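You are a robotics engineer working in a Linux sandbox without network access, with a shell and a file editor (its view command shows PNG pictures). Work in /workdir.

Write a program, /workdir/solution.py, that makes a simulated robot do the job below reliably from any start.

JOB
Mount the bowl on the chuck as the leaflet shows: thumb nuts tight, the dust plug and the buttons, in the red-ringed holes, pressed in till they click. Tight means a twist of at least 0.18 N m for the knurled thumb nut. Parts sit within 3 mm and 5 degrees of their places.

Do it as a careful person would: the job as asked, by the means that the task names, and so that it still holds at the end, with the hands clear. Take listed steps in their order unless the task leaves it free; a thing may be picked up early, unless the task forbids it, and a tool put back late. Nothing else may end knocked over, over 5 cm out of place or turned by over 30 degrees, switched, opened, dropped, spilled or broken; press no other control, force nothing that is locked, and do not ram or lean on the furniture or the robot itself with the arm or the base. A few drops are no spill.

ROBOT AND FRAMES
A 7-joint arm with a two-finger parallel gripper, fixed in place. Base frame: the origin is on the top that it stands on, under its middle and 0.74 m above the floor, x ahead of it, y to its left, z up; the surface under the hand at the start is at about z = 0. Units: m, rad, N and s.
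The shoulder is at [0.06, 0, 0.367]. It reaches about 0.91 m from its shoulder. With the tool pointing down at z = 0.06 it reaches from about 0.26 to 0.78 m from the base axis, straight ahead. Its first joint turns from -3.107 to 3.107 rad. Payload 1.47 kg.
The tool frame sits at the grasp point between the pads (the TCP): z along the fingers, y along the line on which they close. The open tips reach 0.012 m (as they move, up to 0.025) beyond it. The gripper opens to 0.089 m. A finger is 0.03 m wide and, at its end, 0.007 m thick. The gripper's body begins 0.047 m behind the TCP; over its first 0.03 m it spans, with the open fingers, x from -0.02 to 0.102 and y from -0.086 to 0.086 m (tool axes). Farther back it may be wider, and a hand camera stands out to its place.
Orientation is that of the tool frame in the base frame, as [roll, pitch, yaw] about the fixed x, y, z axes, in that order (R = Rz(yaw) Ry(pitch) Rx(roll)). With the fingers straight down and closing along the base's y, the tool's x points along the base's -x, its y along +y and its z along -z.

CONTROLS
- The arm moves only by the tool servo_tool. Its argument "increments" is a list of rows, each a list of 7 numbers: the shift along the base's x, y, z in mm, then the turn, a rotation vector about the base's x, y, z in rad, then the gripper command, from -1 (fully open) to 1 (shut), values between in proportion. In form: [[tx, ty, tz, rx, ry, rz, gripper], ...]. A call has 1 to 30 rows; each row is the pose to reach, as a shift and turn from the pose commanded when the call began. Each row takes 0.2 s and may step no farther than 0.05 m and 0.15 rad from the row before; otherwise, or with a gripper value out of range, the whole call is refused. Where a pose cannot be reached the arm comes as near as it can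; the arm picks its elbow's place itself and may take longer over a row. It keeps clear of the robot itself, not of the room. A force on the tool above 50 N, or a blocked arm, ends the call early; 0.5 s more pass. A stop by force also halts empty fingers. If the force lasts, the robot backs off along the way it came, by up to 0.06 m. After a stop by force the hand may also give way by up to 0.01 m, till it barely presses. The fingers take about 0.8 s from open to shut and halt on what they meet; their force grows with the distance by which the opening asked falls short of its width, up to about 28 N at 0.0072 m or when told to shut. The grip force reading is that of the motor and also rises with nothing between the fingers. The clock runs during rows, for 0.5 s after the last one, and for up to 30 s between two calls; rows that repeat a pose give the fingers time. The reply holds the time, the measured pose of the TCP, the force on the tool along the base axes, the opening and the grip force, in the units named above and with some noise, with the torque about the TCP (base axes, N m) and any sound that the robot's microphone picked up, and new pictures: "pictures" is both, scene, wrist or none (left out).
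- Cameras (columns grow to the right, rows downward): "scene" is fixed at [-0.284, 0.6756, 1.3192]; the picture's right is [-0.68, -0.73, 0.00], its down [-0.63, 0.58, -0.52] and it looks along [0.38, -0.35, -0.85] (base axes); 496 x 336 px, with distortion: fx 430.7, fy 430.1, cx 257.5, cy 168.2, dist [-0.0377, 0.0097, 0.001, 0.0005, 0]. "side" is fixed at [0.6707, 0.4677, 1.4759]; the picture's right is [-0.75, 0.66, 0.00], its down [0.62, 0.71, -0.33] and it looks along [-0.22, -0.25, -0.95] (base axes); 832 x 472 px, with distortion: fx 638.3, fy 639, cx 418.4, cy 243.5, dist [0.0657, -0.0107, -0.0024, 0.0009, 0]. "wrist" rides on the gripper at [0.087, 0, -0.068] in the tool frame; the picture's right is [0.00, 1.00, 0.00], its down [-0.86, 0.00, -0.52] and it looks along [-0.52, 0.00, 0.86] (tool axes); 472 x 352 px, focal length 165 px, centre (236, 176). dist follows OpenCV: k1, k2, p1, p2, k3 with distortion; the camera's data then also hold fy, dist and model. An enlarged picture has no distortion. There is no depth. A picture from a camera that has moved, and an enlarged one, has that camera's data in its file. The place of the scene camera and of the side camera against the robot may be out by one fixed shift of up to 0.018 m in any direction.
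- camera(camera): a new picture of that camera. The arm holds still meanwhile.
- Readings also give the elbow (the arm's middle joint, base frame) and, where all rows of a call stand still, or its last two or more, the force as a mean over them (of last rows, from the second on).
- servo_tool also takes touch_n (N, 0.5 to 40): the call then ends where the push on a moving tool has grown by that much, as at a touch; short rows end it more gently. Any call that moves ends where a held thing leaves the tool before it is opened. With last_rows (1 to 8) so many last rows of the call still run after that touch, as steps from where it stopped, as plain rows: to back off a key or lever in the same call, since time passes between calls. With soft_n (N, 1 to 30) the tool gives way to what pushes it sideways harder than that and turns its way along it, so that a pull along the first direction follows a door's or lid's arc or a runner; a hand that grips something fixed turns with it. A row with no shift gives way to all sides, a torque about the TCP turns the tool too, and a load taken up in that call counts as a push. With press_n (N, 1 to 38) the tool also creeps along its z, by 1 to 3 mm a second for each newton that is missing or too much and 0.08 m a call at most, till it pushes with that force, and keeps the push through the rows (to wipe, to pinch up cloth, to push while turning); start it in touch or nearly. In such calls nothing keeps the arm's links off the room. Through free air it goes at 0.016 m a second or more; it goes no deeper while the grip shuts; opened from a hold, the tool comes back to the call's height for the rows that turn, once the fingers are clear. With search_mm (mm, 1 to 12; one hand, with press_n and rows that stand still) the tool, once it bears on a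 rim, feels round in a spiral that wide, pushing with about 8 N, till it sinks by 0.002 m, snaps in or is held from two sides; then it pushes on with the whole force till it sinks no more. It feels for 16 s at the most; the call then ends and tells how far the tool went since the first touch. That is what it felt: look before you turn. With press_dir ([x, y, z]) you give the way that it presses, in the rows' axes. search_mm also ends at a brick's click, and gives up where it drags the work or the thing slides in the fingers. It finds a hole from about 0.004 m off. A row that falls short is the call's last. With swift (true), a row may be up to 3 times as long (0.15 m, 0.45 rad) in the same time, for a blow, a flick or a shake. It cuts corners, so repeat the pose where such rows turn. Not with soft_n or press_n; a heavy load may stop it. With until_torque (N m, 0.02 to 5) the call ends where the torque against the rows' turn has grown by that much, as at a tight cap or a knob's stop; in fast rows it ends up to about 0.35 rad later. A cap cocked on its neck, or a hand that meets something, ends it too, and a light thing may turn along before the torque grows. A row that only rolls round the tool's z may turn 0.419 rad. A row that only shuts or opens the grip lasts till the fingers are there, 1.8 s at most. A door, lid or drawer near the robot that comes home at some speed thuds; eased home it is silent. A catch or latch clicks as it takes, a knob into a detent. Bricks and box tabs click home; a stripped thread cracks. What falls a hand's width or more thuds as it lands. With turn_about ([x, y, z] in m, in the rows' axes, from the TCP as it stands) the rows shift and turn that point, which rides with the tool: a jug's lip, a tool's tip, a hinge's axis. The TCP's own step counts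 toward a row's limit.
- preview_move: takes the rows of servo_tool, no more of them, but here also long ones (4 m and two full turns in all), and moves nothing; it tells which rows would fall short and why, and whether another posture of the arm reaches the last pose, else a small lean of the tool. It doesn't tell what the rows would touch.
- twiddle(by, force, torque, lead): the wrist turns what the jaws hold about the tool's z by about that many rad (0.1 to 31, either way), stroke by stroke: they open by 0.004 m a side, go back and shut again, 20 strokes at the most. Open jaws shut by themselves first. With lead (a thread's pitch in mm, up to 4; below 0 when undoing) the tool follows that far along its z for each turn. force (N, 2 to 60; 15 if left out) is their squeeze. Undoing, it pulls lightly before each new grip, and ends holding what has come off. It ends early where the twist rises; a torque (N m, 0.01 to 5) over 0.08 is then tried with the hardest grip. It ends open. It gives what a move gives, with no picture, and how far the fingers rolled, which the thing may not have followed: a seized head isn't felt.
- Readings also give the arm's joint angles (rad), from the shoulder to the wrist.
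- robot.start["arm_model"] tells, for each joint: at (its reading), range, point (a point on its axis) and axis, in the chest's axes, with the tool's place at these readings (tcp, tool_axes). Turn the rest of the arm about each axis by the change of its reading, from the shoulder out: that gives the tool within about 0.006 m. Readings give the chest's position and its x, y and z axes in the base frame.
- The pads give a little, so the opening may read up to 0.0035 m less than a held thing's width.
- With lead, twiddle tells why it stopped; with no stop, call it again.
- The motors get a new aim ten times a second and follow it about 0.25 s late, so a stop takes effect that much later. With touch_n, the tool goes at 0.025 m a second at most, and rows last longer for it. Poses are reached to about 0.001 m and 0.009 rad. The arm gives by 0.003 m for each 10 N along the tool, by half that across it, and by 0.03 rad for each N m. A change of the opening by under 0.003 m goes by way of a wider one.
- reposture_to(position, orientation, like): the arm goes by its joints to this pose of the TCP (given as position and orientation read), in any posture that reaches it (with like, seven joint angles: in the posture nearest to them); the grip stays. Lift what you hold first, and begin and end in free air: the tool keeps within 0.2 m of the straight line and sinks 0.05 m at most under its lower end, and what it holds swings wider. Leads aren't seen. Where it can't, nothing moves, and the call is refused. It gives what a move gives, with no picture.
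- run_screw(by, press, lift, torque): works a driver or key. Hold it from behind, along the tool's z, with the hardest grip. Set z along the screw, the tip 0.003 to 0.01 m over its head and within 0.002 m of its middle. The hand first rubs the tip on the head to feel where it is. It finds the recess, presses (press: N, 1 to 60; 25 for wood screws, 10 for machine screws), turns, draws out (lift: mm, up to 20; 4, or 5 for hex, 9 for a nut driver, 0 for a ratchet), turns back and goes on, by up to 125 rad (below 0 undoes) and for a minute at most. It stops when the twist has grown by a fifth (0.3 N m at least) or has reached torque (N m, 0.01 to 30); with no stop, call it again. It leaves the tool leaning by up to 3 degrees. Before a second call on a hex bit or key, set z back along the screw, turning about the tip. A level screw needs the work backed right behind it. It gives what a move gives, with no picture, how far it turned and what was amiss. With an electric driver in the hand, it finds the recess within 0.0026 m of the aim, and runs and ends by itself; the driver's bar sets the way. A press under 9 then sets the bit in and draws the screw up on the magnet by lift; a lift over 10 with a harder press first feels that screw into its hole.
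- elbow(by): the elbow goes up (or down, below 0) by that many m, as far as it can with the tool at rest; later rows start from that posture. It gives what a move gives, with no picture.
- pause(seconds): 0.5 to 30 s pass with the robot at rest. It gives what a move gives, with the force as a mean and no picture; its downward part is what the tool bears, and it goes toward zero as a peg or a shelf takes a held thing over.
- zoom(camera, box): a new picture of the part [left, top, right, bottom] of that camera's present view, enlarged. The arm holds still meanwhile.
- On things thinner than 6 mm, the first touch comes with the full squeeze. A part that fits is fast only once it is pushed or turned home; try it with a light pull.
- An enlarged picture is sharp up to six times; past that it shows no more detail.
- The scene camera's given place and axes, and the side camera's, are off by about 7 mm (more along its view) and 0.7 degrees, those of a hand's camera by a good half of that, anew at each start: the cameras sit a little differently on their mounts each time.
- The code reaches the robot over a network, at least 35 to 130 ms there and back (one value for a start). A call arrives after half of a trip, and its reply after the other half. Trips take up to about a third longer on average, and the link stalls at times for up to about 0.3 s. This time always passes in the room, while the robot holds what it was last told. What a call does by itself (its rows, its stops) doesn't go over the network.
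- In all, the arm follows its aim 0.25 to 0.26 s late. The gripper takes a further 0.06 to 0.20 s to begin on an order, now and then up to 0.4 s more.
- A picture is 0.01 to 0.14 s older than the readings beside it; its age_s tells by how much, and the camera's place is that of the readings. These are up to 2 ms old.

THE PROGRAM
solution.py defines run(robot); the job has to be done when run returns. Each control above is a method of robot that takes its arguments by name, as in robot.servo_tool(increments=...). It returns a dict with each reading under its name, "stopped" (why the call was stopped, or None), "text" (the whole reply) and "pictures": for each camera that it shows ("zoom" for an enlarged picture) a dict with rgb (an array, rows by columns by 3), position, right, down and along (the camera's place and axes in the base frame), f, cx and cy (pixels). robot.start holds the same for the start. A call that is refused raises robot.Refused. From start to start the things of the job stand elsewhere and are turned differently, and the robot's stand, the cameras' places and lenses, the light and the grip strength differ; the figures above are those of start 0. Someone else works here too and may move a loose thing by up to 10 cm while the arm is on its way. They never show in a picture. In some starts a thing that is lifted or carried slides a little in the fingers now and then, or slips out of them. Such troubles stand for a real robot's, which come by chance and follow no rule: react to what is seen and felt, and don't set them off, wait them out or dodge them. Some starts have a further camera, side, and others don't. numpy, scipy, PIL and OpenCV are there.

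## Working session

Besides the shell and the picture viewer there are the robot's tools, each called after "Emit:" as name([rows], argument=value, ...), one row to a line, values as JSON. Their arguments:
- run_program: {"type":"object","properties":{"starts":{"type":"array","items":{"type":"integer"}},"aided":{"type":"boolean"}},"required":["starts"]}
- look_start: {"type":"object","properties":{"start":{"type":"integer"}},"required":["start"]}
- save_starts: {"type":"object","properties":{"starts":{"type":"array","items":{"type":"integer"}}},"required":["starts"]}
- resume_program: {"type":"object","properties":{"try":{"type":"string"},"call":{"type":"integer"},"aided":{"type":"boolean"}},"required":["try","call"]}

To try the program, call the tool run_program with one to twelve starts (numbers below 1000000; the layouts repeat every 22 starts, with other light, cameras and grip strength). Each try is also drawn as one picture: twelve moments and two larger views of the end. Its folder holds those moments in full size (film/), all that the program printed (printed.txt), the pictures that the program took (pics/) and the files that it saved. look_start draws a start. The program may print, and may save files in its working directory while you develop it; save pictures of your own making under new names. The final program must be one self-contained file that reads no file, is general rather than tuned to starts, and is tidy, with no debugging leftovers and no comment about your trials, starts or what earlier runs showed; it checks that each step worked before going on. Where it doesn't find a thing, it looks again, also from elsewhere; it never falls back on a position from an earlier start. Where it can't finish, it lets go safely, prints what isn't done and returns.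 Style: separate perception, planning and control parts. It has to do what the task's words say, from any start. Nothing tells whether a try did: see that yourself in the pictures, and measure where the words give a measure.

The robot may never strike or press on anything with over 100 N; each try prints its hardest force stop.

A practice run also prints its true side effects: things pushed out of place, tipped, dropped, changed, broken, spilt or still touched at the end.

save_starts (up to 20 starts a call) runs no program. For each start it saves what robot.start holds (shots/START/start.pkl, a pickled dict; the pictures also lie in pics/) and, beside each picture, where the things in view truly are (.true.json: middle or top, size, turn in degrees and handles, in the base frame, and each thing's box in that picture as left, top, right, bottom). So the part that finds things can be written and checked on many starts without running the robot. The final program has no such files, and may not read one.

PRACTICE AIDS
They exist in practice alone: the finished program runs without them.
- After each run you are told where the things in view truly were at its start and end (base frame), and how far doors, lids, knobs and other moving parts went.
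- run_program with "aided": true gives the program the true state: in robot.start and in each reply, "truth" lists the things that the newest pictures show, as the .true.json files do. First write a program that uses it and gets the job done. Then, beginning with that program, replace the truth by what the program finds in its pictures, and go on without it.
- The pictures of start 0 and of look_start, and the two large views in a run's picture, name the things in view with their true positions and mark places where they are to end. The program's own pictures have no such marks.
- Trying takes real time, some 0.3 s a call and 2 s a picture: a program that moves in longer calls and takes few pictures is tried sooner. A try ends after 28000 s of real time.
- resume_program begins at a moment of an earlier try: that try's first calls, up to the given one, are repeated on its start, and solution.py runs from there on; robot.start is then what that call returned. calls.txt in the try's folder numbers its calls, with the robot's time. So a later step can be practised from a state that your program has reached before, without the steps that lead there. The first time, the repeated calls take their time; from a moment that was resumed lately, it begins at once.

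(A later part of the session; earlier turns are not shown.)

```bash
cd /workdir && cat src/d_arm.py src/e_job.py | head -c 29000
```

```text
# =============================================================================
# Control: the arm's motions, the hand camera, and the steps of the job
# =============================================================================

class Setback(Exception):
    """A step went wrong in a way that calls for a new look and another try."""


class NoHold(Setback):
    """A part cannot be grasped the way it lies."""


class Stuck(Exception):
    """The job cannot go on."""


class Arm:
    """The robot's controls in terms of tool poses and gripper openings.

    `tool` is the measured pose, and `aim` the commanded one, from which the rows of a call count."""

    def __init__(self, robot):
        self.robot = robot
        self.chain = Chain(robot.start)
        self.asked_opening = FULL_OPENING
        self.clicks = 0
        self.note(robot.start)
        self.aim = self.tool

    def note(self, reply):
        self.tool = pose(reply["position"], Rotation.from_euler("xyz", reply["orientation"]).as_rotvec())
        self.posture = np.array(reply["joint angles"])
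        self.opening, self.force = reply["grip_width"], np.linalg.norm(reply["force"])
        self.clicks += any(sound in str(reply.get("heard")) for sound in ("snap", "click"))
        return reply

    def _arrived(self, reply, goal):
        """Notes the reply to a move, and tells whether the tool got to its goal."""
        self.note(reply)
        miss = np.linalg.norm(pose_gap(self.tool, goal)[0])
        self.aim = self.tool if reply["stopped"] or miss > 0.003 else goal
        return not reply["stopped"] and miss < 0.006

    def _rows(self, tools, **options):
        command = float(np.clip(1 - 2 * self.asked_opening / FULL_OPENING, -1, 1))
        gaps = [pose_gap(self.aim, tool) for tool in tools]
        rows = [[*map(float, 1000 * move), *map(float, turn), command] for move, turn in gaps]
        return self.robot.servo_tool(increments=rows, **options)

    def move(self, goal, step=0.03, **options):
        """Moves the tool in a straight line; tells whether it got there without being stopped."""
        start, (move, turn) = self.aim, pose_gap(self.aim, goal)
        count = int(max(np.linalg.norm(move) / step, np.linalg.norm(turn) / 0.12)) + 1
        tools = [pose(start[:3, 3] + share * move, share * turn) @ shift(*-start[:3, 3]) @ start
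                 for share in np.arange(1, count + 1) / count]
        calls = [tools[first:first + 30] for first in range(0, count, 30)]
        return all(self._arrived(self._rows(rows, **options), rows[-1]) for rows in calls)

    def rise_to(self, height, step=0.01):
        return self.tool[2, 3] > height or self.move(shift(z=height - self.tool[2, 3]) @ self.aim, step)

    def swing(self, posture, halvings=3):
        """Goes to a posture by the joints, in shorter legs if need be; tells whether it got there."""
        tool = self.chain.tool_poses(posture)[0]
        angles = Rotation.from_matrix(tool[:3, :3]).as_euler("xyz")
        try:
            reply = self.robot.reposture_to(position=tool[:3, 3].tolist(), orientation=angles.tolist(),
                                            like=posture.tolist())
        except self.robot.Refused:
            if not halvings:
                return self.move(tool)
            return all(self.swing(stop, halvings - 1) for stop in ((self.posture + posture) / 2, posture))
        return self._arrived(reply, tool)

    def open_to(self, opening):
        if opening != self.asked_opening:
            self.asked_opening = opening
            self.note(self._rows([self.aim] * (1 if opening else 2)))

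    def shut(self):
        self.open_to(0.0)

    def holds(self, width):
        return width - 0.0045 < self.opening < width + 0.002

    def feel_for_hole(self, force, search_mm):
        """Feels round in a spiral till what the tool holds sinks, and presses that down."""
        self.note(self._rows([self.aim] * 5, press_n=force, press_dir=[0, 0, -1], search_mm=search_mm))
        self.aim = self.tool

    def twiddle(self, by, lead, torque):
        """Turns what is between the fingers; gives the reply."""
        reply = self.note(self.robot.twiddle(by=by, lead=lead, torque=torque))
        self.aim, self.asked_opening = self.tool, self.opening
        return reply


class Eye:
    """The hand camera. Its pose is reckoned from the tool's, and corrected by its seat on the hand."""

    def __init__(self, robot, arm):
        self.robot, self.arm = robot, arm
        self.lens = View(robot.start["pictures"]["wrist"])
        self.mount = np.linalg.inv(arm.tool) @ self.lens.given
        self.seat = np.eye(4)

    def _take(self, centre, zoom):
        half = self.lens.size / 2 / zoom
        centre = np.clip(centre, half, self.lens.size - half)
        reply = self.robot.zoom(camera="wrist", box=np.r_[centre - half, centre + half].tolist())
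        view = View(reply["pictures"]["zoom"], self.lens)
        view.given = self.arm.tool @ self.mount
        view.hand = [apply(self.arm.tool, piece) for piece in hand_pieces(self.arm.opening)]
        return self.corrected(view)

    def corrected(self, view):
        view.frame = view.given @ self.seat
        view.hidden = view.silhouette([solid.outline() for solid in STAND] + view.hand)
        return view

    def halves(self):
        """The two halves of the view ahead of the fingers."""
        return [self._take((x, 0), 1.68) for x in (0, self.lens.size[0])]

    def close_up(self, point, radius):
        """A picture that just shows this much round a point."""
        frame = self.arm.tool @ self.mount @ self.seat
        distance = np.linalg.norm(point - frame[:3, 3])
        zoom = self.lens.size[1] / 2 / self.lens.focal[0] * distance / radius
        return self._take(self.lens.project(point, frame), np.clip(zoom, 1, 6))


class Handler:
    """Looks for parts, takes them and puts them down."""

    SURVEY_HEIGHT = 0.34

    def __init__(self, robot):
        self.arm = Arm(robot)
        self.eye = Eye(robot, self.arm)
        self.start_views = [View(picture) for picture in robot.start["pictures"].values()]
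        self.scene = Scene(TableMap(self.start_views), [cylinder(shift(), 1.5, 0, 0.27)])
        self.planner = Planner(self.arm.chain, self.scene)
        self.hold = self.taken = None

    # Getting about

    def travel(self, ways):
        """Goes to the beginning of the best way that can be got to, and gives that way, or None."""
        arm, tried, blocked = self.arm, [], []
        for way in ways:
            if len(tried) == 6 or len(blocked) == 2:
                break
            if (any(Router.length(way.posture, posture) < 0.15 for posture in tried)
                    or any(np.abs(way.poses[0] - tool).max() < 0.4 for tool in blocked)):
                continue
            tried.append(way.posture)
            opening = min(arm.asked_opening, way.opening)
            route = self.planner.route(arm.posture, way.posture, self.hold.balls() if self.hold else hand_balls(opening))
            if not route:
                continue
            arm.open_to(opening)
            if self.follow(route):
                if not self.hold:
                    arm.open_to(way.opening)
                return way
            blocked.append(way.poses[0])
        return None

    def follow(self, route):
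        """Passes the postures of a route; tells whether it could. Where the hand meets something, it goes back."""
        for posture in route:
            last = self.arm.posture
            arrived = self.arm.swing(posture)
            self.check_grip()
            if self.arm.force > 8:
                self.arm.swing(last)
                return False
            if not arrived:
                return False
        return True

    def check_grip(self):
        if self.hold and not self.arm.holds(self.hold.width):
            raise Setback(f"the {self.hold.kind.name} is not in the fingers")

    def go_to(self, tool):
        """Brings the open hand to a pose in free air; tells whether it could."""
        ways = self.planner.followable([Way(tool[None], 0)], self.arm.posture, hand_balls(FULL_OPENING))
        return self.travel(ways) is not None

    def face(self, point, distance, without=None, unlike=None):
        """Brings the camera to where it sees a point; tells whether it could."""
        return self.travel(self.planner.viewpoints(point, distance, self.arm.posture, without, unlike)) is not None

    # Looking

    def survey(self, side=-1):
        """Sweeps the camera round over the table; gives the views."""
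        views = []
        for azimuth in np.radians(np.arange(-125, 150, 25)):
            point = ARM_FOOT + polar(0.36, azimuth)
            tool = shift(*point, self.SURVEY_HEIGHT) @ tool_down(azimuth + side * np.pi / 2, 0.15)
            if self.scene.table.inside(point) > -0.03 and self.go_to(tool):
                views += self.eye.halves()
        return views

    def learn_scene(self):
        """Finds the table, the leaflet, the chuck and the loose things; gives the chuck's frame."""
        self.arm.rise_to(self.SURVEY_HEIGHT + 0.01, step=0.03)
        views = []
        for side in (-1, 1):
            views += self.survey(side)
            table = self.scene.table = TableMap(views)
            for view in self.start_views:
                table.note(view)
            middle, leaflet = find_chuck(views, table), find_leaflet(views, table)
            if middle is None or leaflet is None:
                continue
            self.scene.fixed = leaflet_solids(leaflet) + [cylinder(shift(*middle), BOARD_RADIUS, 0, STUD_TOP)]
            views += self.circle(np.r_[middle, BOARD_TOP])
            fit = calibrate(views, middle)
            if fit is not None:
                chuck, self.eye.seat = fit
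                views = [self.eye.corrected(view) for view in views]
                self.scene.table = TableMap(views)
                self.scene.fixed = leaflet_solids(leaflet) + chuck_solids(chuck)
                for view in views:
                    self.scene.note(view)
                return chuck
        raise Stuck("the chuck or the leaflet was not found")

    def circle(self, middle):
        """Views of the chuck with the hand turned many ways."""
        views, outward = [], bearing(middle[:2] - ARM_FOOT)
        for turn, tilt, ray, distance in ((-2.2, 0, 0.15, 0.3), (-1.1, 0.35, 0.15, 0.27), (0, 0, 0.15, 0.28),
                                          (1.1, -0.2, 0.15, 0.3), (2.2, 0.2, 0.15, 0.3), (2.8, 0, 0.15, 0.25)):
            if self.go_to(aimed_at(middle, outward + turn, tilt, ray, distance)):
                views.append(self.eye.close_up(middle, 0.16))
        return views

    def look_round(self, point, distance=0.28):
        if self.face(point, distance):
            self.scene.note(self.eye.close_up(point, 0.2))

    def search(self, kind):
        """Looks for more parts of a kind: where the table is yet unseen, then all over it again."""
        for side in (None, 1, -1):
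            if side is not None:
                self.scene.table.bare[:] = False
                for view in self.survey(side):
                    self.scene.note(view)
            points, looked = self.scene.table.points, np.zeros_like(self.scene.table.bare)
            for _ in range(12):
                if self.scene.loose(kind):
                    return
                depth = cv2.distanceTransform((self.scene.unseen() & ~looked).astype(np.uint8), cv2.DIST_L2, 3)
                if not depth.any():
                    break
                point = points[np.unravel_index(depth.argmax(), depth.shape)]
                looked |= np.linalg.norm(points - point, axis=-1) < 0.07
                self.look_round(point + 0.01 * UP)
        if not self.scene.loose(kind):
            raise Stuck(f"no further {kind.name} was found")

    def inspect(self, thing):
        """Looks at a part and its neighbours from two sides, and notes just how they stand."""
        kind, middle, wide, close, sight = thing.kind, thing.middle, [], [], None
        for _ in range(2):
            if not self.face(middle, 0.17 + 0.8 * kind.radius, thing, sight):
                break
            wide.append(self.eye.close_up(middle, 0.13 + 0.5 * kind.radius))
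            self.scene.note(wide[-1])
            if thing not in self.scene.things:
                raise Setback(f"the {kind.name} is not where it was")
            close.append(self.eye.close_up(thing.middle, 0.035 + kind.radius))
            sight = (middle - close[-1].position) / np.linalg.norm(middle - close[-1].position)
        if not close:
            raise Setback(f"the {kind.name} cannot be looked at")
        found, match = measure(close, thing, 0.015)
        if match < (0.4 if kind.topples else 0.7):
            self.scene.things.remove(thing)
            raise Setback(f"what was taken for a {kind.name} is none")
        thing.adopt(found)
        for other in self.scene.things:
            if other is not thing and other.blur > 0.0005 and np.linalg.norm(other.middle - thing.middle) < 0.1 + other.kind.radius:
                found, match = measure(wide, other, 0.012, fine=False)
                if match > (0.4 if other.kind.topples else 0.62):
                    other.adopt(found)

    # Taking and leaving

    def take(self, thing, seat):
        """Takes an inspected part, for its seat or to put it down in a better way."""
        if thing.askew and thing.failures < 3:
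            raise NoHold(f"the {thing.kind.name} stands askew")
        arm, ways = self.arm, self.planner.take(thing, seat, self.arm.posture)
        can_leave = functools.cache(lambda hold: hold.ends == "seated" or bool(self.planner.put_down(thing, hold, arm.posture)))
        way = self.travel(way for way in ways if can_leave(way.hold))
        if way is None:
            raise NoHold(f"the {thing.kind.name} cannot be reached")
        hover, near, goal, aside, away = way.poses
        if bare_share(self.eye.close_up(thing.middle, 0.035 + thing.kind.radius), thing) > 0.3:
            raise Setback(f"the {thing.kind.name} is not where it was")
        if not (arm.move(near, touch_n=5) and arm.move(goal, 0.005, touch_n=4)):
            arm.move(near, 0.01)
            arm.move(hover)
            raise Setback(f"the fingers could not get round the {thing.kind.name}")
        arm.shut()
        self.scene.things.remove(thing)
        self.hold, self.taken = replace(way.hold, tool=way.hold.tool @ np.linalg.inv(goal) @ arm.tool), thing
        if not arm.holds(way.hold.width):
            self.hold = None
            arm.open_to(way.opening)
        arm.move(aside, 0.005)
        arm.move(away, 0.012)
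        if self.hold is None:
            raise Setback(f"the fingers did not close on the {thing.kind.name} as they should")
        self.check_grip()

    def jaw_has_slid(self):
        """Looks at the held jaw, and notes how it sits in the fingers if that has changed."""
        tool = self.arm.tool
        frame = tool @ np.linalg.inv(self.hold.tool)
        found = jaw_in_hand(self.eye.close_up(frame[:3, 3], 1.1 * JAW.radius + 0.012), tool, frame)
        move, turn = pose_gap(frame, frame if found is None else found)
        if np.linalg.norm(move) < 0.0012 and np.linalg.norm(turn) < 0.035:
            return False
        self.hold = replace(self.hold, tool=np.linalg.inv(found) @ tool)
        return True

    def carry(self, plan):
        """Carries the held part to the beginning of the best of the planned ways; gives that way, or None.

        A jaw may tip in the fingers. The other parts hang straight, and how far they sank is felt when they land."""
        for _ in range(4):
            way = self.travel(plan())
            if way is None or self.hold.kind is not JAW or not self.jaw_has_slid():
                break
        return way

    def put_down(self):
        """Puts the held part on a free spot of the table; gives it as it should then stand."""
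        arm, thing = self.arm, self.taken
        if self.hold.ends == "seated":
            self.hold = replace(self.hold, ends="upright")
        way = self.carry(lambda: self.planner.put_down(thing, self.hold, arm.posture))
        if way is None:
            raise Stuck(f"there is no way to put the {thing.kind.name} down")
        _, near, goal, aside, away = way.poses
        if arm.move(near, touch_n=4) and arm.move(shift(z=0.006) @ goal, 0.005, touch_n=3):
            arm.move(shift(z=-0.005) @ goal, 0.0005, touch_n=1.5)
        self.check_grip()
        self.let_go(way.opening)
        moves = thing.moves + (way.thing.stance == thing.stance)
        placed = replace(way.thing, blur=0.002, failures=thing.failures, moves=moves)
        self.scene.things.append(placed)
        arm.move(aside, 0.008)
        arm.move(away)
        return placed

    def let_go(self, opening):
        self.arm.open_to(opening)
        self.hold = None

    def make_room(self, thing):
        """Pushes a part toward more room, or else takes away the part next to it."""
        arm = self.arm
        way = self.travel(self.planner.shoves(thing, arm.posture))
        if way is not None:
            _, near, start, end, aside, away = way.poses
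            if arm.move(near, touch_n=5) and arm.move(start, 0.005, touch_n=3):
                arm.move(end, 0.003, touch_n=8)
            arm.move(shift(*pose_gap(end, aside)[0]) @ arm.aim, 0.008)
            arm.rise_to(away[2, 3])
            return
        gaps = {other: np.linalg.norm(other.middle - thing.middle) - other.kind.radius - thing.kind.radius
                for other in self.scene.things if other is not thing and other.kind is not PEG_BOARD}
        other = min(gaps, key=lambda other: gaps[other] + 0.02 * other.failures, default=None)
        if other is not None and gaps[other] < 0.06:
            other.failures += 1
            self.inspect(other)
            self.take(other, None)
            self.put_down()

    def still_holds(self):
        """Whether the taken part is between the fingers at all, if perhaps turned."""
        self.hold = replace(self.hold, width=self.arm.opening) if self.hold and self.arm.opening > 0.002 else None
        return self.hold is not None

    def recover(self, thing, setback):
        """Empties the hand after a setback with a part, and looks again at where it happened."""
        thing.failures += 1
        place = thing.spot[:3, 3]
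        while self.hold or setback:
            no_hold, setback = isinstance(setback, NoHold), None
            if self.hold and not self.still_holds():
                place = self.arm.tool[:3, 3] * (1, 1, 0)
            with contextlib.suppress(Setback):
                self.arm.rise_to(0.2 if self.hold else 0.13)
                if self.hold:
                    place = self.put_down().spot[:3, 3]
                elif no_hold:
                    self.make_room(thing)
        self.look_round(place + 0.01 * UP)

    def stand_clear(self):
        """Sets down what the hand still holds, and lifts the hand."""
        with contextlib.suppress(Setback, Stuck):
            if self.still_holds():
                self.put_down()
        if self.still_holds():
            self.arm.move(shift(z=-lowest(self.arm.tool[None], self.hold.balls())[0]) @ self.arm.aim, 0.005, touch_n=3)
            self.let_go(self.hold.width + 0.01)
        self.arm.rise_to(0.3, 0.02)


class Job(Handler):
    """The leaflet's steps."""

    def run(self):
        self.chuck = self.learn_scene()
        self.seats = seats_on(self.chuck)
        self.clear_round_chuck()
        for seat in self.seats:
            if seat is self.seats_of(BUTTON)[0]:
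                self.find_red_holes()
            self.mount(seat)

    def seats_of(self, kind):
        return [seat for seat in self.seats if seat.kind is kind]

    def left_to_do(self):
        mounted = collections.Counter(seat.kind for seat in self.scene.mounted)
        return [f"{kind.name} ({kind.count - mounted[kind]})" for kind in PARTS if mounted[kind] < kind.count]

    def from_chuck(self, thing):
        return np.linalg.norm(thing.spot[:2, 3] - self.chuck[:2, 3])

    def clear_round_chuck(self):
        """Moves away the small parts that would be hard to get at once the jaws are on."""
        for thing in self.scene.loose(NUT) + self.scene.loose(BUTTON):
            if self.from_chuck(thing) > 0.2 or thing not in self.scene.things:
                continue
            try:
                self.inspect(thing)
                self.scene.mounted = self.seats[:-1]
                ways = self.planner.take(thing, self.seats_of(thing.kind)[0], self.arm.posture)
                self.scene.mounted = []
                if not ways or ways[0].cost > 4:
                    self.take(thing, None)
                    self.put_down()
            except Setback as setback:
                self.recover(thing, setback)

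    def mount(self, seat):
        """Finds a part for the seat, stands it up if need be, and makes it fast there."""
        kind, thing = seat.kind, None
        for _ in range(16):
            if not self.scene.loose(kind):
                self.search(kind)
            if thing not in self.scene.things:
                thing = min(self.scene.loose(kind), key=lambda thing: (thing.failures, self.from_chuck(thing)))
            try:
                self.inspect(thing)
                self.take(thing, seat)
                if self.hold.ends == "seated":
                    return self.fit(seat)
                thing = self.put_down()
            except Setback as setback:
                self.recover(thing, setback)
                thing = None
        raise Stuck(f"a {kind.name} could not be mounted")

    def fit(self, seat):
        """Brings the held part to its seat, makes it fast there, and checks that it is."""
        arm, kind, clicks = self.arm, seat.kind, self.arm.clicks
        for _ in range(2):
            way = self.carry(lambda: self.planner.seat(seat, [self.hold], arm.posture))
            if way is None:
                raise Setback(f"the {kind.name} cannot be brought over its seat")
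            if self.insert(kind, way.poses[2]):
                break
            self.withdraw(way, 0.004)
        else:
            raise Setback(f"the {kind.name} does not go onto its seat")
        if kind is NUT:
            self.screw_down(seat, way)
        else:
            self.let_go(way.opening)
            self.withdraw(way)
        if kind.clicks and arm.clicks == clicks:
            self.press_home(seat)
        self.scene.mounted.append(seat)
        if kind is JAW:
            self.look_at_rings(seat)
        elif kind is not NUT and not self.is_seen_on(seat):
            self.scene.mounted.remove(seat)
            raise Setback(f"the {kind.name} is not on its seat")

    def withdraw(self, way, step=0.008):
        self.arm.move(shift(z=way.poses[-1][2, 3] - self.arm.aim[2, 3]) @ self.arm.aim, step)

    def insert(self, kind, goal):
        """Lowers the held part onto its stud or into its hole; tells whether it went in."""
        arm, clicks = self.arm, self.arm.clicks

        def left():
            self.check_grip()
            return arm.tool[2, 3] - goal[2, 3]

        if not arm.move(shift(z=kind.lead_in + 0.008) @ goal, 0.005, touch_n=4):
            return False
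        arm.move(shift(z=-0.004) @ goal, 0.001, touch_n=3)
        if kind is NUT:
            if left() > kind.lead_in - 0.001:
                arm.feel_for_hole(8, 3)
            return left() < kind.lead_in + 0.002
        within = 0.003 if kind is JAW else 0.55 * kind.lead_in
        for _ in range(2):
            if left() > within and arm.clicks == clicks:
                arm.feel_for_hole(8 if kind is BOWL else 12, 4)
            if kind.clicks and left() < kind.lead_in and arm.clicks == clicks:
                arm.move(shift(z=-0.008) @ goal, 0.001, touch_n=18)
        return left() < within or arm.clicks > clicks

    def screw_down(self, seat, way):
        """Turns the nut on its stud till it is tight, and feels whether it is down on its jaw."""
        goal = way.poses[2]
        for _ in range(3):
            tight = self.tighten(goal)
            self.let_go(NUT.width + 0.008)
            self.withdraw(way)
            excess = self.press_top(seat, 3)
            if excess < -0.002:
                raise Setback("the thumb nut is not on its stud")
            if tight and excess < 0.0015:
                return
            self.arm.open_to(NUT.width + 0.012)
            self.arm.move(way.poses[-1])
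            self.arm.move(shift(z=excess) @ goal, 0.005, touch_n=4)
        raise Stuck("a thumb nut does not get tight on its jaw")

    def tighten(self, goal):
        """Turns the nut down, with the tool no lower than at the goal; tells whether it got tight."""
        for torque in (0.25,) * 5 + (0.21,) * 2:
            following = self.arm.tool[2, 3] > goal[2, 3] + 0.001
            stopped = self.arm.twiddle(31, 1000 * THREAD_PITCH if following else 0.1, torque)["stopped"]
            if stopped:
                return "torque" in stopped
        return False

    def press_home(self, seat):
        """Presses on a part that is in its hole till it clicks, or is felt to be all the way down."""
        clicks = self.arm.clicks
        for force in (25, 35):
            excess = self.press_top(seat, force)
            if self.arm.clicks > clicks:
                return
        if excess > 0.001:
            raise Stuck(f"a {seat.kind.name} does not click home")

    def press_top(self, seat, force):
        """Presses on a mounted part with the shut fingertips; gives how far it stands over its seat."""
        arm, top = self.arm, seat.frame[2, 3] + seat.kind.height
        arm.shut()
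        goal = shift(*seat.frame[:2, 3], top + tip_reach(0)) @ tool_down(bearing(arm.tool[:, 0]))
        start = shift(z=arm.aim[2, 3] - goal[2, 3]) @ goal
        arm.move(start)
        if arm.move(shift(z=0.004) @ goal, 0.005, touch_n=4):
            arm.move(shift(z=-0.002 - 0.0004 * force) @ goal, 0.001, touch_n=force)
        excess = arm.tool[2, 3] - goal[2, 3]
        arm.move(start, 0.015)
        return excess

    def views_of(self, point, radius, without):
        """Pictures of a place on the chuck, each from another side, for as long as they are asked for."""
        sight = None
        for _ in range(3):
            if self.face(point, 0.12 + radius, without, sight):
                view = self.eye.close_up(point, radius)
                sight = (point - view.position) / np.linalg.norm(point - view.position)
                yield view

    def is_seen_on(self, seat):
        """Looks whether the part that was just let go is on its seat."""
        radius = 0.02 + seat.kind.radius
        views = itertools.chain([self.eye.close_up(seat.middle, radius)], self.views_of(seat.middle, radius, seat))
        return any(shows_mounted(view, seat) for view in views)

    def look_at_rings(self, jaw):
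        """The middles of the red rings of a jaw on its seat."""
        for view in self.views_of(apply(jaw.frame, RED_HOLES.mean(0)), 0.05, jaw):
            rings = red_rings(view, jaw.frame, 0.004)
            if all(ring is not None for ring in rings):
                return rings
        raise Stuck("a jaw's red rings are not where they belong")

    def find_red_holes(self):
        """Puts the buttons' seats into the red rings, and the bowl's in the middle of them."""
        rings = [ring for jaw in self.seats_of(JAW) for ring in self.look_at_rings(jaw)]
        for button, ring in zip(self.seats_of(BUTTON), rings):
            button.spot = shift(*ring - BUTTON_PIN * UP)
        self.seats_of(BOWL)[0].spot[:2, 3] = np.mean(rings, 0)[:2]


def run(robot):
    job = Job(robot)
    try:
        job.run()
    except (Stuck, robot.Refused) as trouble:
        print(f"Stopped, as {trouble}. Not mounted: {', '.join(job.left_to_do())}.")
    job.stand_clear()
```

```bash
cd /workdir && cat src/d_arm.py src/e_job.py | tail -c +29001; cat dev.py devx.py
```

```text
# ---- development wrapper (not part of the final program) ----
import pickle, time, traceback, os
np.set_printoptions(precision=4, suppress=True, linewidth=200)
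LOG = []; DATA = []; N = [0]; CUR = {}
def log(*a):
    LOG.append(' '.join(map(str, a)))
def say(*a):
    log('!!', *a); print('[%d]' % N[0], *a)
SKIP = {"joints allow a turn about the tool's z of",'text','pictures','truth','elbow','chest position','chest axes','joint angles','clock','position','orientation','force','moment','grip_width','grip_force','stopped','mean force'}
class Spy:
    def __init__(s, robot): s.r = robot; s.start = robot.start; s.Refused = robot.Refused
    def __getattr__(s, name):
        def call(**k):
            N[0] += 1
            try: r = getattr(s.r, name)(**k)
            except s.r.Refused as e:
                log('REFUSED', name, str(e)[:150]); N[0] -= 1; raise
            if 'truth' in r: CUR['truth'] = r['truth']
            if name == 'zoom': CUR['pic'] = r['pictures']['zoom']; log(N[0], 'zoom', np.round(k['box']), r.get('position')); return r
            if 'position' not in r: log(N[0], name, r['text'][:300]); return r
            opts = {a: b for a, b in k.items() if a not in ('increments', 'position', 'orientation', 'like')}
            if name == 'servo_tool': opts = (len(k['increments']), np.round(k['increments'][-1][:3], 1).tolist(), round(k['increments'][-1][6], 2), opts)
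            if name == 'reposture_to':
                opts = np.round(k['like'], 2)
                if np.abs(np.array(r['joint angles']) - k['like']).max() > .15: log('   posture differs', np.round(r['joint angles'], 2))
            log(N[0], '%.0fs' % r['clock'], name, opts, '->', r['position'], 'F', r.get('mean force', r['force']), 'M', r['moment'], 'w %.1f g%.0f' % (r['grip_width'] * 1e3, r['grip_force']), (r['stopped'] or '')[:75], {a: b for a, b in r.items() if a not in SKIP and not a.startswith('stopped')} or '')
            return r
        return call
def traced(cls, name, show=lambda *a: ''):
    f = getattr(cls, name)
    def g(self, *a, **k):
        log('==', name, show(self, *a)); return f(self, *a, **k)
    setattr(cls, name, g)
D_ = lambda t: '%s %s %s' % (t.kind.name, t.stance, t.spot[:2, 3])
traced(Handler, 'inspect', lambda s, t: D_(t)); traced(Handler, 'take', lambda s, t, seat: D_(t)); traced(Handler, 'put_down', lambda s: s.hold.ends); traced(Handler, 'make_room')
traced(Handler, 'search', lambda s, k: k.name); traced(Job, 'fit', lambda s, t: D_(t)); traced(Job, 'mount', lambda s, t: t.kind.name)
_rec = Handler.recover
def recover(self, thing, setback):
    say('setback:', setback, D_(thing) if thing else ''); return _rec(self, thing, setback)
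Handler.recover = recover
_trav = Handler.travel
def travel(self, ways):
    w = _trav(self, ways)
    if w is None: log('   no way')
    elif len(w.poses) == 6: log('   shove', w.poses[2][:3, 3], w.poses[3][:3, 3], 'cost %.1f' % w.cost)
    elif w.hold is not None:
        g = w.poses[2]; log('   way: ends', w.hold.ends, 'cost %.1f tilt %.2f open %.0f' % (w.cost, np.arccos(min(1, -g[2, 2])) * np.sign(g[2, 0]), 1e3 * (w.opening - w.hold.width)), 'goal', g[:3, 3])
    return w
Handler.travel = travel
#DEVX
def run(robot):
    t0 = time.time(); spy = Spy(robot)
    try:
        job = Job(spy); CUR['job'] = job; main(job); say('done')
    except Stuck as e: say('STUCK', e, job.left_to_do())
    except Exception: say(traceback.format_exc()[-900:])
    finally:
        try: job.stand_clear()
        except Exception: say(traceback.format_exc()[-400:])
        print('calls', N[0], 'real %.0fs' % (time.time() - t0), 'cpu %.0fs' % time.process_time())
        open('log.txt', 'w').write('\n'.join(LOG)); pickle.dump(DATA, open('data.pkl', 'wb'))
def main(job): job.run()
def keep(tag, job, *more):
    DATA.append(dict(tag=tag, pic=CUR['pic'], tool=job.arm.tool.copy(), opening=job.arm.opening, cam=job.eye.mount @ job.eye.seat,
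                     cast=job.eye.lens.cast, level=job.eye.lens.level, truth=CUR.get('truth'), call=N[0], more=more))
_slid = Handler.jaw_has_slid
def has_slid(self):
    k, before = self.hold.kind, self.hold.tool.copy(); r = _slid(self)
    keep('hand', self, k.name, before)
    if r:
        m, t = pose_gap(np.linalg.inv(before), np.linalg.inv(self.hold.tool)); log('   slid', k.name, np.round(m * 1e3, 1), 'pitch %.1f' % np.degrees(t[1]))
    return r
Handler.jaw_has_slid = has_slid
_sm = shows_mounted
def shows_mounted(view, seat):
    c = _sm(view, seat); keep('seat', CUR['job'], seat.kind.name, seat.frame)
    if not c: say('not seen', seat.kind.name)
    return c
_rr = red_rings
def red_rings(view, jaw, leeway):
    r = _rr(view, jaw, leeway)
    if leeway < .005: log('   rings', [None if x is None else np.round(1e3 * (apply(np.linalg.inv(jaw), x) - h)[:2], 1) for x, h in zip(r, RED_HOLES)]); keep('rings', CUR['job'], jaw)
    return r
_pt = Job.press_top
def press_top(self, seat, force):
    e = _pt(self, seat, force); log('   top excess %.1f' % (e * 1e3), seat.kind.name, force); return e
Job.press_top = press_top
_ins = Job.insert
def insert(self, kind, goal):
    n = N[0]; ok = _ins(self, kind, goal); log('   insert', kind.name, ok, 'calls', N[0] - n, 'off', np.round(1e3 * (self.arm.tool - goal)[:3, 3], 1))
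    if not ok: say('insert failed', kind.name)
    return ok
Job.insert = insert
_cu = Eye.close_up
def close_up(self, point, radius):
    v = _cu(self, point, radius); v.call = N[0]; v.rec = dict(pic=CUR['pic'], tool=self.arm.tool.copy(), opening=self.arm.opening, cam=self.mount @ self.seat, cast=self.lens.cast, level=self.lens.level, truth=CUR.get('truth'), call=N[0]); return v
Eye.close_up = close_up
_me = measure
def measure(views, guess, leeway, fine=True):
    t, m = _me(views, guess, leeway, fine)
    if fine:
        tr = [x for v in views for x in v.rec['truth'] or [] if np.linalg.norm(np.array(x['centre']) - t.middle) < .012]
        log('   measured', t.stance, '%.2f' % m, 'head %.0f' % np.degrees(t.heading), 'true tilt %s err %s' % (tr[0]['tilt'], np.round(1e3 * (t.middle - tr[0]['centre']), 1)) if tr else '')
        if guess.kind.topples: DATA.append(dict(tag='measure', kind=guess.kind.name, guess=guess.spot, recs=[v.rec for v in views], true=tr[0] if tr else None, found=(t.stance, t.spot)))
    return t, m
```

```bash
cd /workdir && cat src/b_view.py src/b_view2.py
```

```text
# =============================================================================
# Perception: pictures, the table, the chuck and the loose parts
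# =============================================================================

PURPLE = np.array([0.13, 0.09])  # log(red / green) and log(blue / green) of the table in white light
GLARE = 212                      # pixel value from which on a colour is washed out


class View:
    """One picture with its camera, and its colours as they would be in white light.

    `like` is an earlier view by the same camera, which tells its colour cast and brightness.
    Pixel coordinates count from the picture's corner, not from the first pixel's middle."""

    def __init__(self, picture, like=None):
        rgb = np.asarray(picture["rgb"], np.uint8)
        self.focal = np.array([picture["f"], picture.get("fy", picture["f"])], float)
        self.centre = np.array([picture["cx"], picture["cy"]], float)
        if picture.get("dist") is not None:
            lens = np.diag([*self.focal, 1])
            lens[:2, 2] = self.centre - 0.5
            rgb = cv2.undistort(rgb, lens, np.array(picture["dist"], float))
        axes = np.array([picture["right"], picture["down"], picture["along"]], float).T
        self.given = pose(picture["position"], Rotation.from_matrix(axes).as_rotvec())
        self.frame = self.given
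        self.rgb = rgb
        self.size = np.array(rgb.shape[1::-1])
        logs = np.log(cv2.GaussianBlur(rgb.astype(np.float32), (0, 0), 1.0) + 4)
        tint, light = logs[..., [0, 2]] - logs[..., 1:2], logs.mean(2)
        if like is None:
            purple = (tint.sum(2) > 0.14) & (np.abs(tint - PURPLE).max(2) < 0.2) & (light > 3.6)
            self.cast, self.level = np.median(tint[purple], 0) - PURPLE if purple.any() else np.zeros(2), 4.4
        else:
            self.cast, self.level = like.cast, like.level
        red, blue = np.moveaxis(tint - self.cast.astype(np.float32), -1, 0)
        purplish = red + 0.5 * blue > 0.085
        self.table = purplish & (blue > -0.1) & (red > 0.05) & (red < 0.36)
        if self.table.mean() > 0.1:
            self.level = np.median(light[self.table])
        self.light = light - self.level
        self.lit_table = self.table & (self.light > -0.8)
        grey = ~purplish & (blue > -0.27) & (red > -0.12)
        yellow, brass = (blue < -0.33) & (red < 0.3 - 0.6 * blue), red < -0.36 * blue
        self.surfaces = {
            "black": grey & (self.light < -0.28),
            "steel": grey & (self.light > -0.28),
            "red": (red > 0.5) & ~yellow,
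            "brass": yellow & brass | (rgb[..., :2].min(2) > GLARE),
            "wood": yellow & ~brass & (red < 0.4),
            "cherry": yellow & ~brass & (red > 0.37),
        }
        self.red, self.blue = red, blue
        self.hand = []
        self.hidden = np.zeros(light.shape, bool)

    def likeness(self, surface):
        """How much each pixel looks like the surface, from 0 to 1. In the shade, brass looks like wood."""
        shaded = self.surfaces["wood"] | self.surfaces["cherry"] if surface == "brass" else False
        return np.maximum(self.surfaces[surface], 0.8 * shaded)

    @property
    def position(self):
        return self.frame[:3, 3]

    def project(self, points, frame=None):
        frame = self.frame if frame is None else frame
        local = (np.asarray(points, float) - frame[:3, 3]) @ frame[:3, :3]
        return self.centre + self.focal * local[..., :2] / np.maximum(local[..., 2:], 1e-3)

    def rays(self, pixels):
        flat = (np.asarray(pixels, float) - self.centre) / self.focal
        return flat @ self.frame[:3, :2].T + self.frame[:3, 2]

    def on_level(self, pixels, height):
        """Where the pixels' rays meet the level plane at this height."""
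        rays = self.rays(pixels)
        return self.position + rays * (height - self.position[2]) / np.minimum(rays[..., 2:], -1e-6)

    def depth(self, points):
        return (points - self.position) @ self.frame[:3, 2]

    def pixel_size(self, point):
        """The width of a pixel at this point."""
        return self.depth(point) / self.focal[0]

    def shows(self, point, border=0.0):
        pixel = self.project(point)
        return self.depth(point) > 0.02 and (pixel > border).all() and (pixel < self.size - border).all()

    def silhouette(self, pieces):
        """The mask of pixels that these convex sets of points cover."""
        outlines = [self.project(piece[self.depth(piece) > 0.015]) - 0.5 for piece in pieces]
        return fill(self.table.shape, outlines) > 0.5

    def sample(self, image, points, outside=0.0):
        """The image's values where a two-dimensional array of points shows."""
        pixels = np.clip(self.project(points) - 0.5, -1e4, 1e4).astype(np.float32)
        return cv2.remap(image.astype(np.float32), pixels, None, cv2.INTER_LINEAR, borderValue=outside)


def fill(shape, outlines):
    """A picture that is 1 within the convex hulls of the given sets of pixels, else 0."""
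    canvas = np.zeros(shape, np.uint8)
    for outline in outlines:
        if len(outline) > 2:
            hull = cv2.convexHull(np.round(np.clip(outline, -2e4, 2e4) * 16).astype(np.int32))
            cv2.fillConvexPoly(canvas, hull, 1, cv2.LINE_8, 4)
    return canvas.astype(np.float32)


def peak_offset(scores, row, column):
    """The fraction of a cell, as (columns, rows), by which the scores' true peak lies off this cell."""
    around = np.pad(scores, 1, "reflect")[row:row + 3, column:column + 3]
    return np.array([(a - c) / (2 * (a - 2 * b + c) - 1e-9) for a, b, c in (around[1], around[:, 1])])


def level_grid(frame, half, step):
    """A square array of points in the frame's xy plane; rows follow y, columns x."""
    ticks = np.arange(-round(half / step), round(half / step) + 1) * step
    x, y = np.meshgrid(ticks, ticks)
    return apply(frame, np.stack([x, y, np.zeros_like(x)], -1))


def blobs(mask, least=1):
    """The connected parts of a mask that have at least so many pixels."""
    count, labels, stats, _ = cv2.connectedComponentsWithStats(mask.astype(np.uint8))
    return [labels == label for label in range(1, count) if stats[label, cv2.CC_STAT_AREA] >= least]


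def opened(mask, size):
    kernel = cv2.getStructuringElement(cv2.MORPH_ELLIPSE, (size, size))
    return cv2.morphologyEx(mask.astype(np.uint8), cv2.MORPH_OPEN, kernel) > 0


def widened(mask, pixels):
    return cv2.dilate(mask.astype(np.uint8), np.ones((2 * pixels + 1, 2 * pixels + 1))) > 0


class TableMap:
    """Where the pictures have shown the bare table top, and the outline that this gives."""

    STEP = 0.005

    def __init__(self, views):
        self.points = level_grid(shift(0.2, 0), 1.0, self.STEP)
        self.bare = np.zeros(self.points.shape[:2], bool)
        for view in views:
            self.note(view)
        patches = self.points[np.any(blobs(self.bare, 400), 0)][:, :2].astype(np.float32)
        self.outline = cv2.boxPoints(cv2.minAreaRect(patches)).astype(float)

    def note(self, view):
        self.bare |= opened(view.sample(view.table, self.points) > 0.5, 5)

    def edges(self):
        """The outline's sides as (outward normal, offset)."""
        sides = []
        for first, second in zip(self.outline, np.roll(self.outline, 1, 0)):
            normal = (first + second) / 2 - self.outline.mean(0)
            normal /= np.linalg.norm(normal)
            sides.append((normal, normal @ first))
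        return sides

    def walls(self):
        """The sides that must not be crossed: all but the one at which the robot stands."""
        return sorted(self.edges(), key=lambda side: side[1] - side[0] @ ARM_FOOT)[1:]

    def inside(self, points):
        """How far within the outline the points lie."""
        return np.min([offset - np.asarray(points)[..., :2] @ normal for normal, offset in self.edges()], 0)


def spots(view, image, frame, radius, leeway, least=0.6, bore=0.0):
    """Round spots, or rings with a bore, in which the image is higher than around them, in the frame's xy plane.

    Gives (likeness, middle) of those within the leeway of the frame's origin, the best first."""
    step, margin = radius / 8, 13
    points = level_grid(frame, leeway + margin * step, step)
    ticks = np.arange(-margin, margin + 1)
    outward = np.hypot(*np.meshgrid(ticks, ticks))
    disc = np.clip((9 - outward) / 2, 0, 1) - np.clip((bore / step + 1 - outward) / 2, 0, 1) * (bore > 0)
    likeness = cv2.matchTemplate(view.sample(image, points), disc.astype(np.float32), cv2.TM_CCOEFF_NORMED)
    shown = view.sample(~view.hidden, points) > 0.99
    shown = cv2.erode(shown.astype(np.uint8), np.ones((19, 19)))[margin:-margin, margin:-margin] > 0
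    peaks = (likeness == cv2.dilate(likeness, np.ones((9, 9)))) & (likeness > least) & shown
    found = []
    for row, column in np.argwhere(peaks[1:-1, 1:-1]) + 1:
        offset = peak_offset(likeness, row, column) * step
        found.append((likeness[row, column], points[row + margin, column + margin] + frame[:3, :2] @ offset))
    return sorted(found, key=lambda spot: -spot[0])


def find_chuck(views, table):
    """The rough middle of the chuck's round wooden board, or None."""
    points = table.points + BOARD_TOP * UP
    seen = np.sum([view.sample(~view.hidden, points) for view in views], 0)
    wood = np.sum([view.sample(view.surfaces["wood"], points) for view in views], 0)
    wood = wood / np.maximum(seen, 1) * (table.inside(points) > 0)
    radius = np.linalg.norm(level_grid(shift(), 0.16, table.STEP), axis=-1)
    board, around = (radius > 0.07) & (radius < 0.12), (radius > 0.13) & (radius < 0.15)
    score = cv2.filter2D(wood, -1, board / board.sum() - around / around.sum())
    return points[np.unravel_index(score.argmax(), score.shape)][:2] if score.max() > 0.55 else None


def calibrate(views, middle):
    """Fits the chuck's pose and the hand camera's seat to the screw heads on the chuck's board.

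    Gives the chuck's frame (x along a slide) and the correction of the camera, or None."""
    sightings = []
    for view in views:
        metal = view.rgb[..., 2].astype(float) - view.rgb[..., 0]
        for _, point in spots(view, metal, shift(*middle, BOARD_TOP), SCREW_HEAD, 0.13, 0.7):
            if abs(np.linalg.norm(point[:2] - middle) - SCREW_CIRCLE) < 0.016:
                sightings.append((view, view.project(point), bearing(point[:2] - middle)))
    if len(sightings) < 10:
        return None
    angles = np.array([angle for *_, angle in sightings])
    first = np.angle(np.exp(4j * angles).sum()) / 4
    quarters = np.round((angles - first) / (np.pi / 2)) * np.pi / 2

    def misfit(values):
        seat = pose(values[:3], values[3:6])
        heads = np.c_[values[6:8] + polar(SCREW_CIRCLE, values[9] + quarters), np.full(len(angles), values[8])]
        errors = [view.project(head, view.given @ seat) - pixel for (view, pixel, _), head in zip(sightings, heads)]
        return np.r_[np.ravel(errors), values[:6] * 10, (values[8] - BOARD_TOP) * 100]

    fit = least_squares(misfit, [0, 0, 0, 0, 0, 0, *middle, BOARD_TOP, first], loss="cauchy", f_scale=0.5,
                        x_scale=0.001)
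    errors = np.linalg.norm(fit.fun[:2 * len(angles)].reshape(-1, 2), axis=1)
    if (errors < 0.8).sum() < 10:
        return None
    return shift(*fit.x[6:8]) @ spin(fit.x[9] - np.pi / 4), pose(fit.x[:3], fit.x[3:6])


def find_leaflet(views, table):
    """The frame of the leaflet's front foot, or None: paper that hides the table, with bare table round it."""
    paper = np.any([view.sample(view.surfaces["steel"] & ~view.hidden, table.points) > 0.5 for view in views], 0)
    on_table = table.inside(table.points) > 0
    evidence = np.where(table.bare, -1.0, np.where(paper, 1.0, 0.5) * on_table).astype(np.float32)
    grid, best = level_grid(shift(), 0.28, table.STEP), (0.6, None)
    for heading in np.radians(np.arange(0, 360, 2)):
        depth, across, _ = np.moveaxis(np.abs(apply(spin(-heading) @ shift(*-polar(0.08, heading)), grid)), -1, 0)
        front = apply(spin(-heading), grid)[..., 0] < 0.08
        card = (depth < 0.08) & (across < LEAFLET_WIDTH / 2 - 0.005)
        around = (depth < 0.1) & (across < LEAFLET_WIDTH / 2 + 0.015) & front & ~card
        score = cv2.filter2D(evidence, -1, 0.7 * card / card.sum() - 0.3 * around / around.sum())
        score[(table.points[..., :2] - ARM_FOOT) @ polar(1, heading) < 0.3] = -1
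        if score.max() > best[0]:
            best = score.max(), shift(*table.points[np.unravel_index(score.argmax(), score.shape)]) @ spin(heading)
    return best[1]


Fit = collections.namedtuple("Fit", "thing area match")


def fit_silhouette(views, guess, stance, headings, leeway, step):
    """Fits a thing's outline to the views, trying each heading at all places near the guess.

    The fit's match is 1 where all that the outline covers has the thing's colour, and -1 on the bare table;
    its area is the match times the outline's area."""
    kind = guess.kind
    centre = guess.spot[:3, 3] + UP * min(kind.height, 0.03) / 2
    half = np.hypot(kind.radius, kind.height / 2) + 0.7 * kind.height
    points = level_grid(shift(*centre), half + leeway, step)
    size, fits = 2 * round(half / step) + 1, []
    maps = [view.sample((view.likeness(kind.surface) - view.lit_table) * ~view.hidden, points) for view in views]
    for heading in headings:
        trial = Thing(kind, shift(*guess.spot[:3, 3]) @ spin(heading), stance)
        shadows = [fill((size, size), [(view.on_level(view.project(piece), centre[2]) - centre)[:, :2] / step
                                       + size // 2 for piece in trial.pieces()]) for view in views]
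        score = sum(cv2.matchTemplate(weights, shadow, cv2.TM_CCORR) for weights, shadow in zip(maps, shadows))
        score = cv2.GaussianBlur(score, (0, 0), 1.0)
        row, column = np.unravel_index(score.argmax(), score.shape)
        trial.spot = shift(*((column, row) + peak_offset(score, row, column) - (len(score) - 1) / 2) * step) @ trial.spot
        fits.append(Fit(trial, score.max() * step ** 2, score.max() / sum(shadow.sum() for shadow in shadows)))
    return max(fits, key=lambda fit: fit.area)


def measure(views, guess, leeway, fine=True):
    """Finds the place and the stance of a thing near the guess; gives a Thing and its match."""
    kind, step = guess.kind, guess.kind.radius / 25
    circle = np.radians(np.arange(0, 360, 10))
    fits = [fit_silhouette(views, guess, "upright", [0] if kind.is_round else circle, leeway, step)]
    if kind.topples:
        lying = fit_silhouette(views, guess, "lying", circle[::2], leeway, step)
        fits += [lying, fit_silhouette(views, lying.thing, "lying", [lying.thing.heading + np.pi], 0.005, step)]
        if kind is not NUT:
            fits.append(fit_silhouette(views, guess, "inverted", [0], leeway, step))

    def refined(fit):
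        for spread in (0.17, 0.04) if fine else (0.09,):
            thing = fit.thing
            turns = np.zeros(1) if kind.is_round and thing.stance != "lying" else np.linspace(-spread, spread, 7)
            fit = fit_silhouette(views, thing, thing.stance, thing.heading + turns, 6 * step,
                                 min(step / 2, 0.0005) if fine else step)
        return fit

    most = max(fit.area for fit in fits)
    thing, _, match = max((refined(fit) for fit in fits if fit.area >= most - 0.1 * abs(most)), key=lambda fit: fit.area)
    if kind is NUT and thing.stance == "upright" and fine:
        top = thing.spot @ shift(z=NUT.height)
        bores = [(view, bore) for view in views for _, bore in spots(view, -view.light, top, NUT_BORE, 0.009, 0.6)[:1]]
        thing.askew = any(np.linalg.norm(bore - top[:3, 3]) > 0.0032 for _, bore in bores)
        if not thing.askew and any(shows_cone(view, bore) for view, bore in bores):
            thing, _, match = refined(Fit(replace(thing, stance="inverted"), 0, 0))
    thing.blur = min(view.pixel_size(thing.middle) for view in views)
    return thing, match


def shows_cone(view, bore):
    """Whether a standing nut has its cone up: the flat round its bore then ends early, in an edge or at the table."""
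    def around(radius, angles):
        return bore + np.c_[polar(radius, angles), np.zeros(len(angles))]

    circle, behind = np.radians(np.arange(0, 360, 10)), bearing(bore - view.position) + np.linspace(-0.5, 0.5, 9)
    inner, outer = view.sample(view.light, [around(NUT_FOOT - 0.001, circle), around(NUT_FOOT + 0.001, circle)])
    return np.median(np.abs(inner - outer)) > 0.18 or view.sample(view.table, [around(0.011, behind)]).mean() > 0.3


def detect(view, table, masked):
    """The loose things that a view shows on the table, outside the masked pixels."""
    things = []
    for kind in KINDS:
        mask = view.surfaces[kind.surface]
        if kind is BUTTON:
            mask = mask | view.surfaces["steel"]
        mask = opened(mask & ~masked, 3)
        count, labels, stats, centres = cv2.connectedComponentsWithStats(mask.astype(np.uint8))
        for label in range(1, count):
            area, pixel = stats[label, cv2.CC_STAT_AREA], centres[label] + 0.5
            point = view.on_level(pixel, kind.height / 2)
            if area < 12 or table.inside(point) < 0.005 or not 0.3 < area / disc_area(view, point, kind) < 4:
                continue
            thing = Thing(kind, shift(*point[:2]), blur=view.pixel_size(point))
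            expected, blob = view.silhouette(thing.pieces()).sum(), labels == label
            rim = widened(blob, 4) & ~widened(blob, 2)
            if not (0.4 if kind.topples else 0.6) < area / expected < 2.2 or view.table[rim].mean() < 0.35:
                continue
            if kind is BUTTON and np.median(view.light[blob]) > -0.2:
                continue
            if not view.shows(point, min(0.8 * kind.radius, 0.03) / thing.blur):
                continue
            if not kind.topples:
                thing, match = measure([view], thing, 0.04, fine=False)
                if match < 0.62:
                    continue
            things.append(thing)
    return things


def disc_area(view, point, kind):
    return np.pi * (0.8 * kind.radius / view.pixel_size(point)) ** 2


def red_rings(view, jaw, leeway):
    """The middles of the red rings that show on a jaw with about this frame."""
    redness = np.clip(view.red, 0.1, 0.6)
    rings = []
    for hole in RED_HOLES:
        found = spots(view, redness, jaw @ shift(*hole), RING_RADIUS, leeway, bore=HOLE_RADIUS + 0.0005)
        rings.append(found[0][1] if found else None)
    return rings


def shows_mounted(view, seat):
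    """Whether the view shows a round part on its seat. A button is known by the steel cap in its top."""
    if seat.kind is BUTTON:
        return bool(spots(view, view.light, seat.frame @ shift(z=BUTTON.height), BUTTON_CAP, 0.005, 0.7))
    fit = fit_silhouette([view], seat, "upright", [0], 0.008, seat.kind.radius / 40)
    return fit.match > 0.7 and np.linalg.norm(fit.thing.middle - seat.middle) < 0.004


class Scene:
    """What is known of the table and of all that stands on it."""

    def __init__(self, table, fixed):
        self.table, self.fixed = table, fixed
        self.things, self.mounted = [], []

    def solids(self, without=None):
        others = [thing for thing in self.things + self.mounted if thing is not without]
        return self.fixed + [solid for thing in others for solid in thing.solids()]

    def loose(self, kind):
        return [thing for thing in self.things if thing.kind is kind]

    def note(self, view):
        """Forgets the things whose place the view shows bare, and adds those that it shows."""
        self.table.note(view)
        self.things = [thing for thing in self.things if bare_share(view, thing) < 0.7]
        known = self.fixed + [solid for thing in self.mounted for solid in thing.solids()]
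        masked = widened(view.hidden, 2) | view.silhouette([solid.outline() for solid in known])
        for new in detect(view, self.table, masked):
            same = [thing for thing in self.loose(new.kind)
                    if np.linalg.norm(thing.spot[:2, 3] - new.spot[:2, 3]) < max(0.018, 0.7 * new.kind.radius)]
            if not same:
                self.things.append(new)
            elif new.blur < same[0].blur:
                same[0].adopt(new)

    def unseen(self):
        """A mask over the table's map: places not seen bare, with no known thing on them."""
        points = self.table.points
        mask = ~self.table.bare & (self.table.inside(points) > 0.01)
        mask &= np.linalg.norm(points[..., :2] - ARM_FOOT, axis=-1) < 0.92
        for solid in self.solids() + STAND:
            mask[mask] = solid.distance(points[mask]) > 0.012
        return opened(mask, 3)


def bare_share(view, thing):
    """How much of the thing's outline shows the bare table; 0 if the view can't tell."""
    if not view.shows(thing.middle, 5) or view.pixel_size(thing.middle) > thing.kind.radius / 4:
        return 0.0
    outline = view.silhouette(thing.pieces())
    return (view.lit_table & outline & ~view.hidden).sum() / max(outline.sum(), 1)


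def slid(tool, amounts):
    """The motion of a part that slides between the pads: along the tool's x and z, and about its y."""
    return tool @ shift(amounts[0], 0, amounts[1]) @ PINCH @ pitch(amounts[2]) @ np.linalg.inv(tool @ PINCH)


def jaw_in_hand(view, tool, frame):
    """The frame of a held jaw, fitted to its red rings and the holes in its tongue; None if they don't show."""
    for sag in (0, 0.15, -0.15, 0.3, -0.3, 0.45, -0.45, 0.6, -0.6, 0.8, -0.8):
        guess = slid(tool, (0, 0, sag)) @ frame
        marks = list(zip(RED_HOLES, red_rings(view, guess, 0.012)))
        for hole in JAW_HOLES[:2]:
            found = spots(view, -view.light, guess @ shift(*hole), HOLE_RADIUS, 0.008, 0.7)
            marks += [(hole, point) for _, point in found[:1]]
        marks = [(hole, view.project(point)) for hole, point in marks if point is not None]
        if len(marks) < 2:
            continue
        holes, pixels = map(np.array, zip(*marks))

        def misfit(amounts):
            errors = view.project(apply(slid(tool, amounts) @ frame, holes)) - pixels
            return np.r_[errors.ravel() * view.pixel_size(tool[:3, 3]), amounts * (0.3, 0.2, 0.003)]

        fit = least_squares(misfit, (0, 0, sag), x_scale=(0.001, 0.001, 0.02))
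        if np.abs(fit.fun[:-3]).max() < 0.002:
            return slid(tool, fit.x) @ frame
    return None
```

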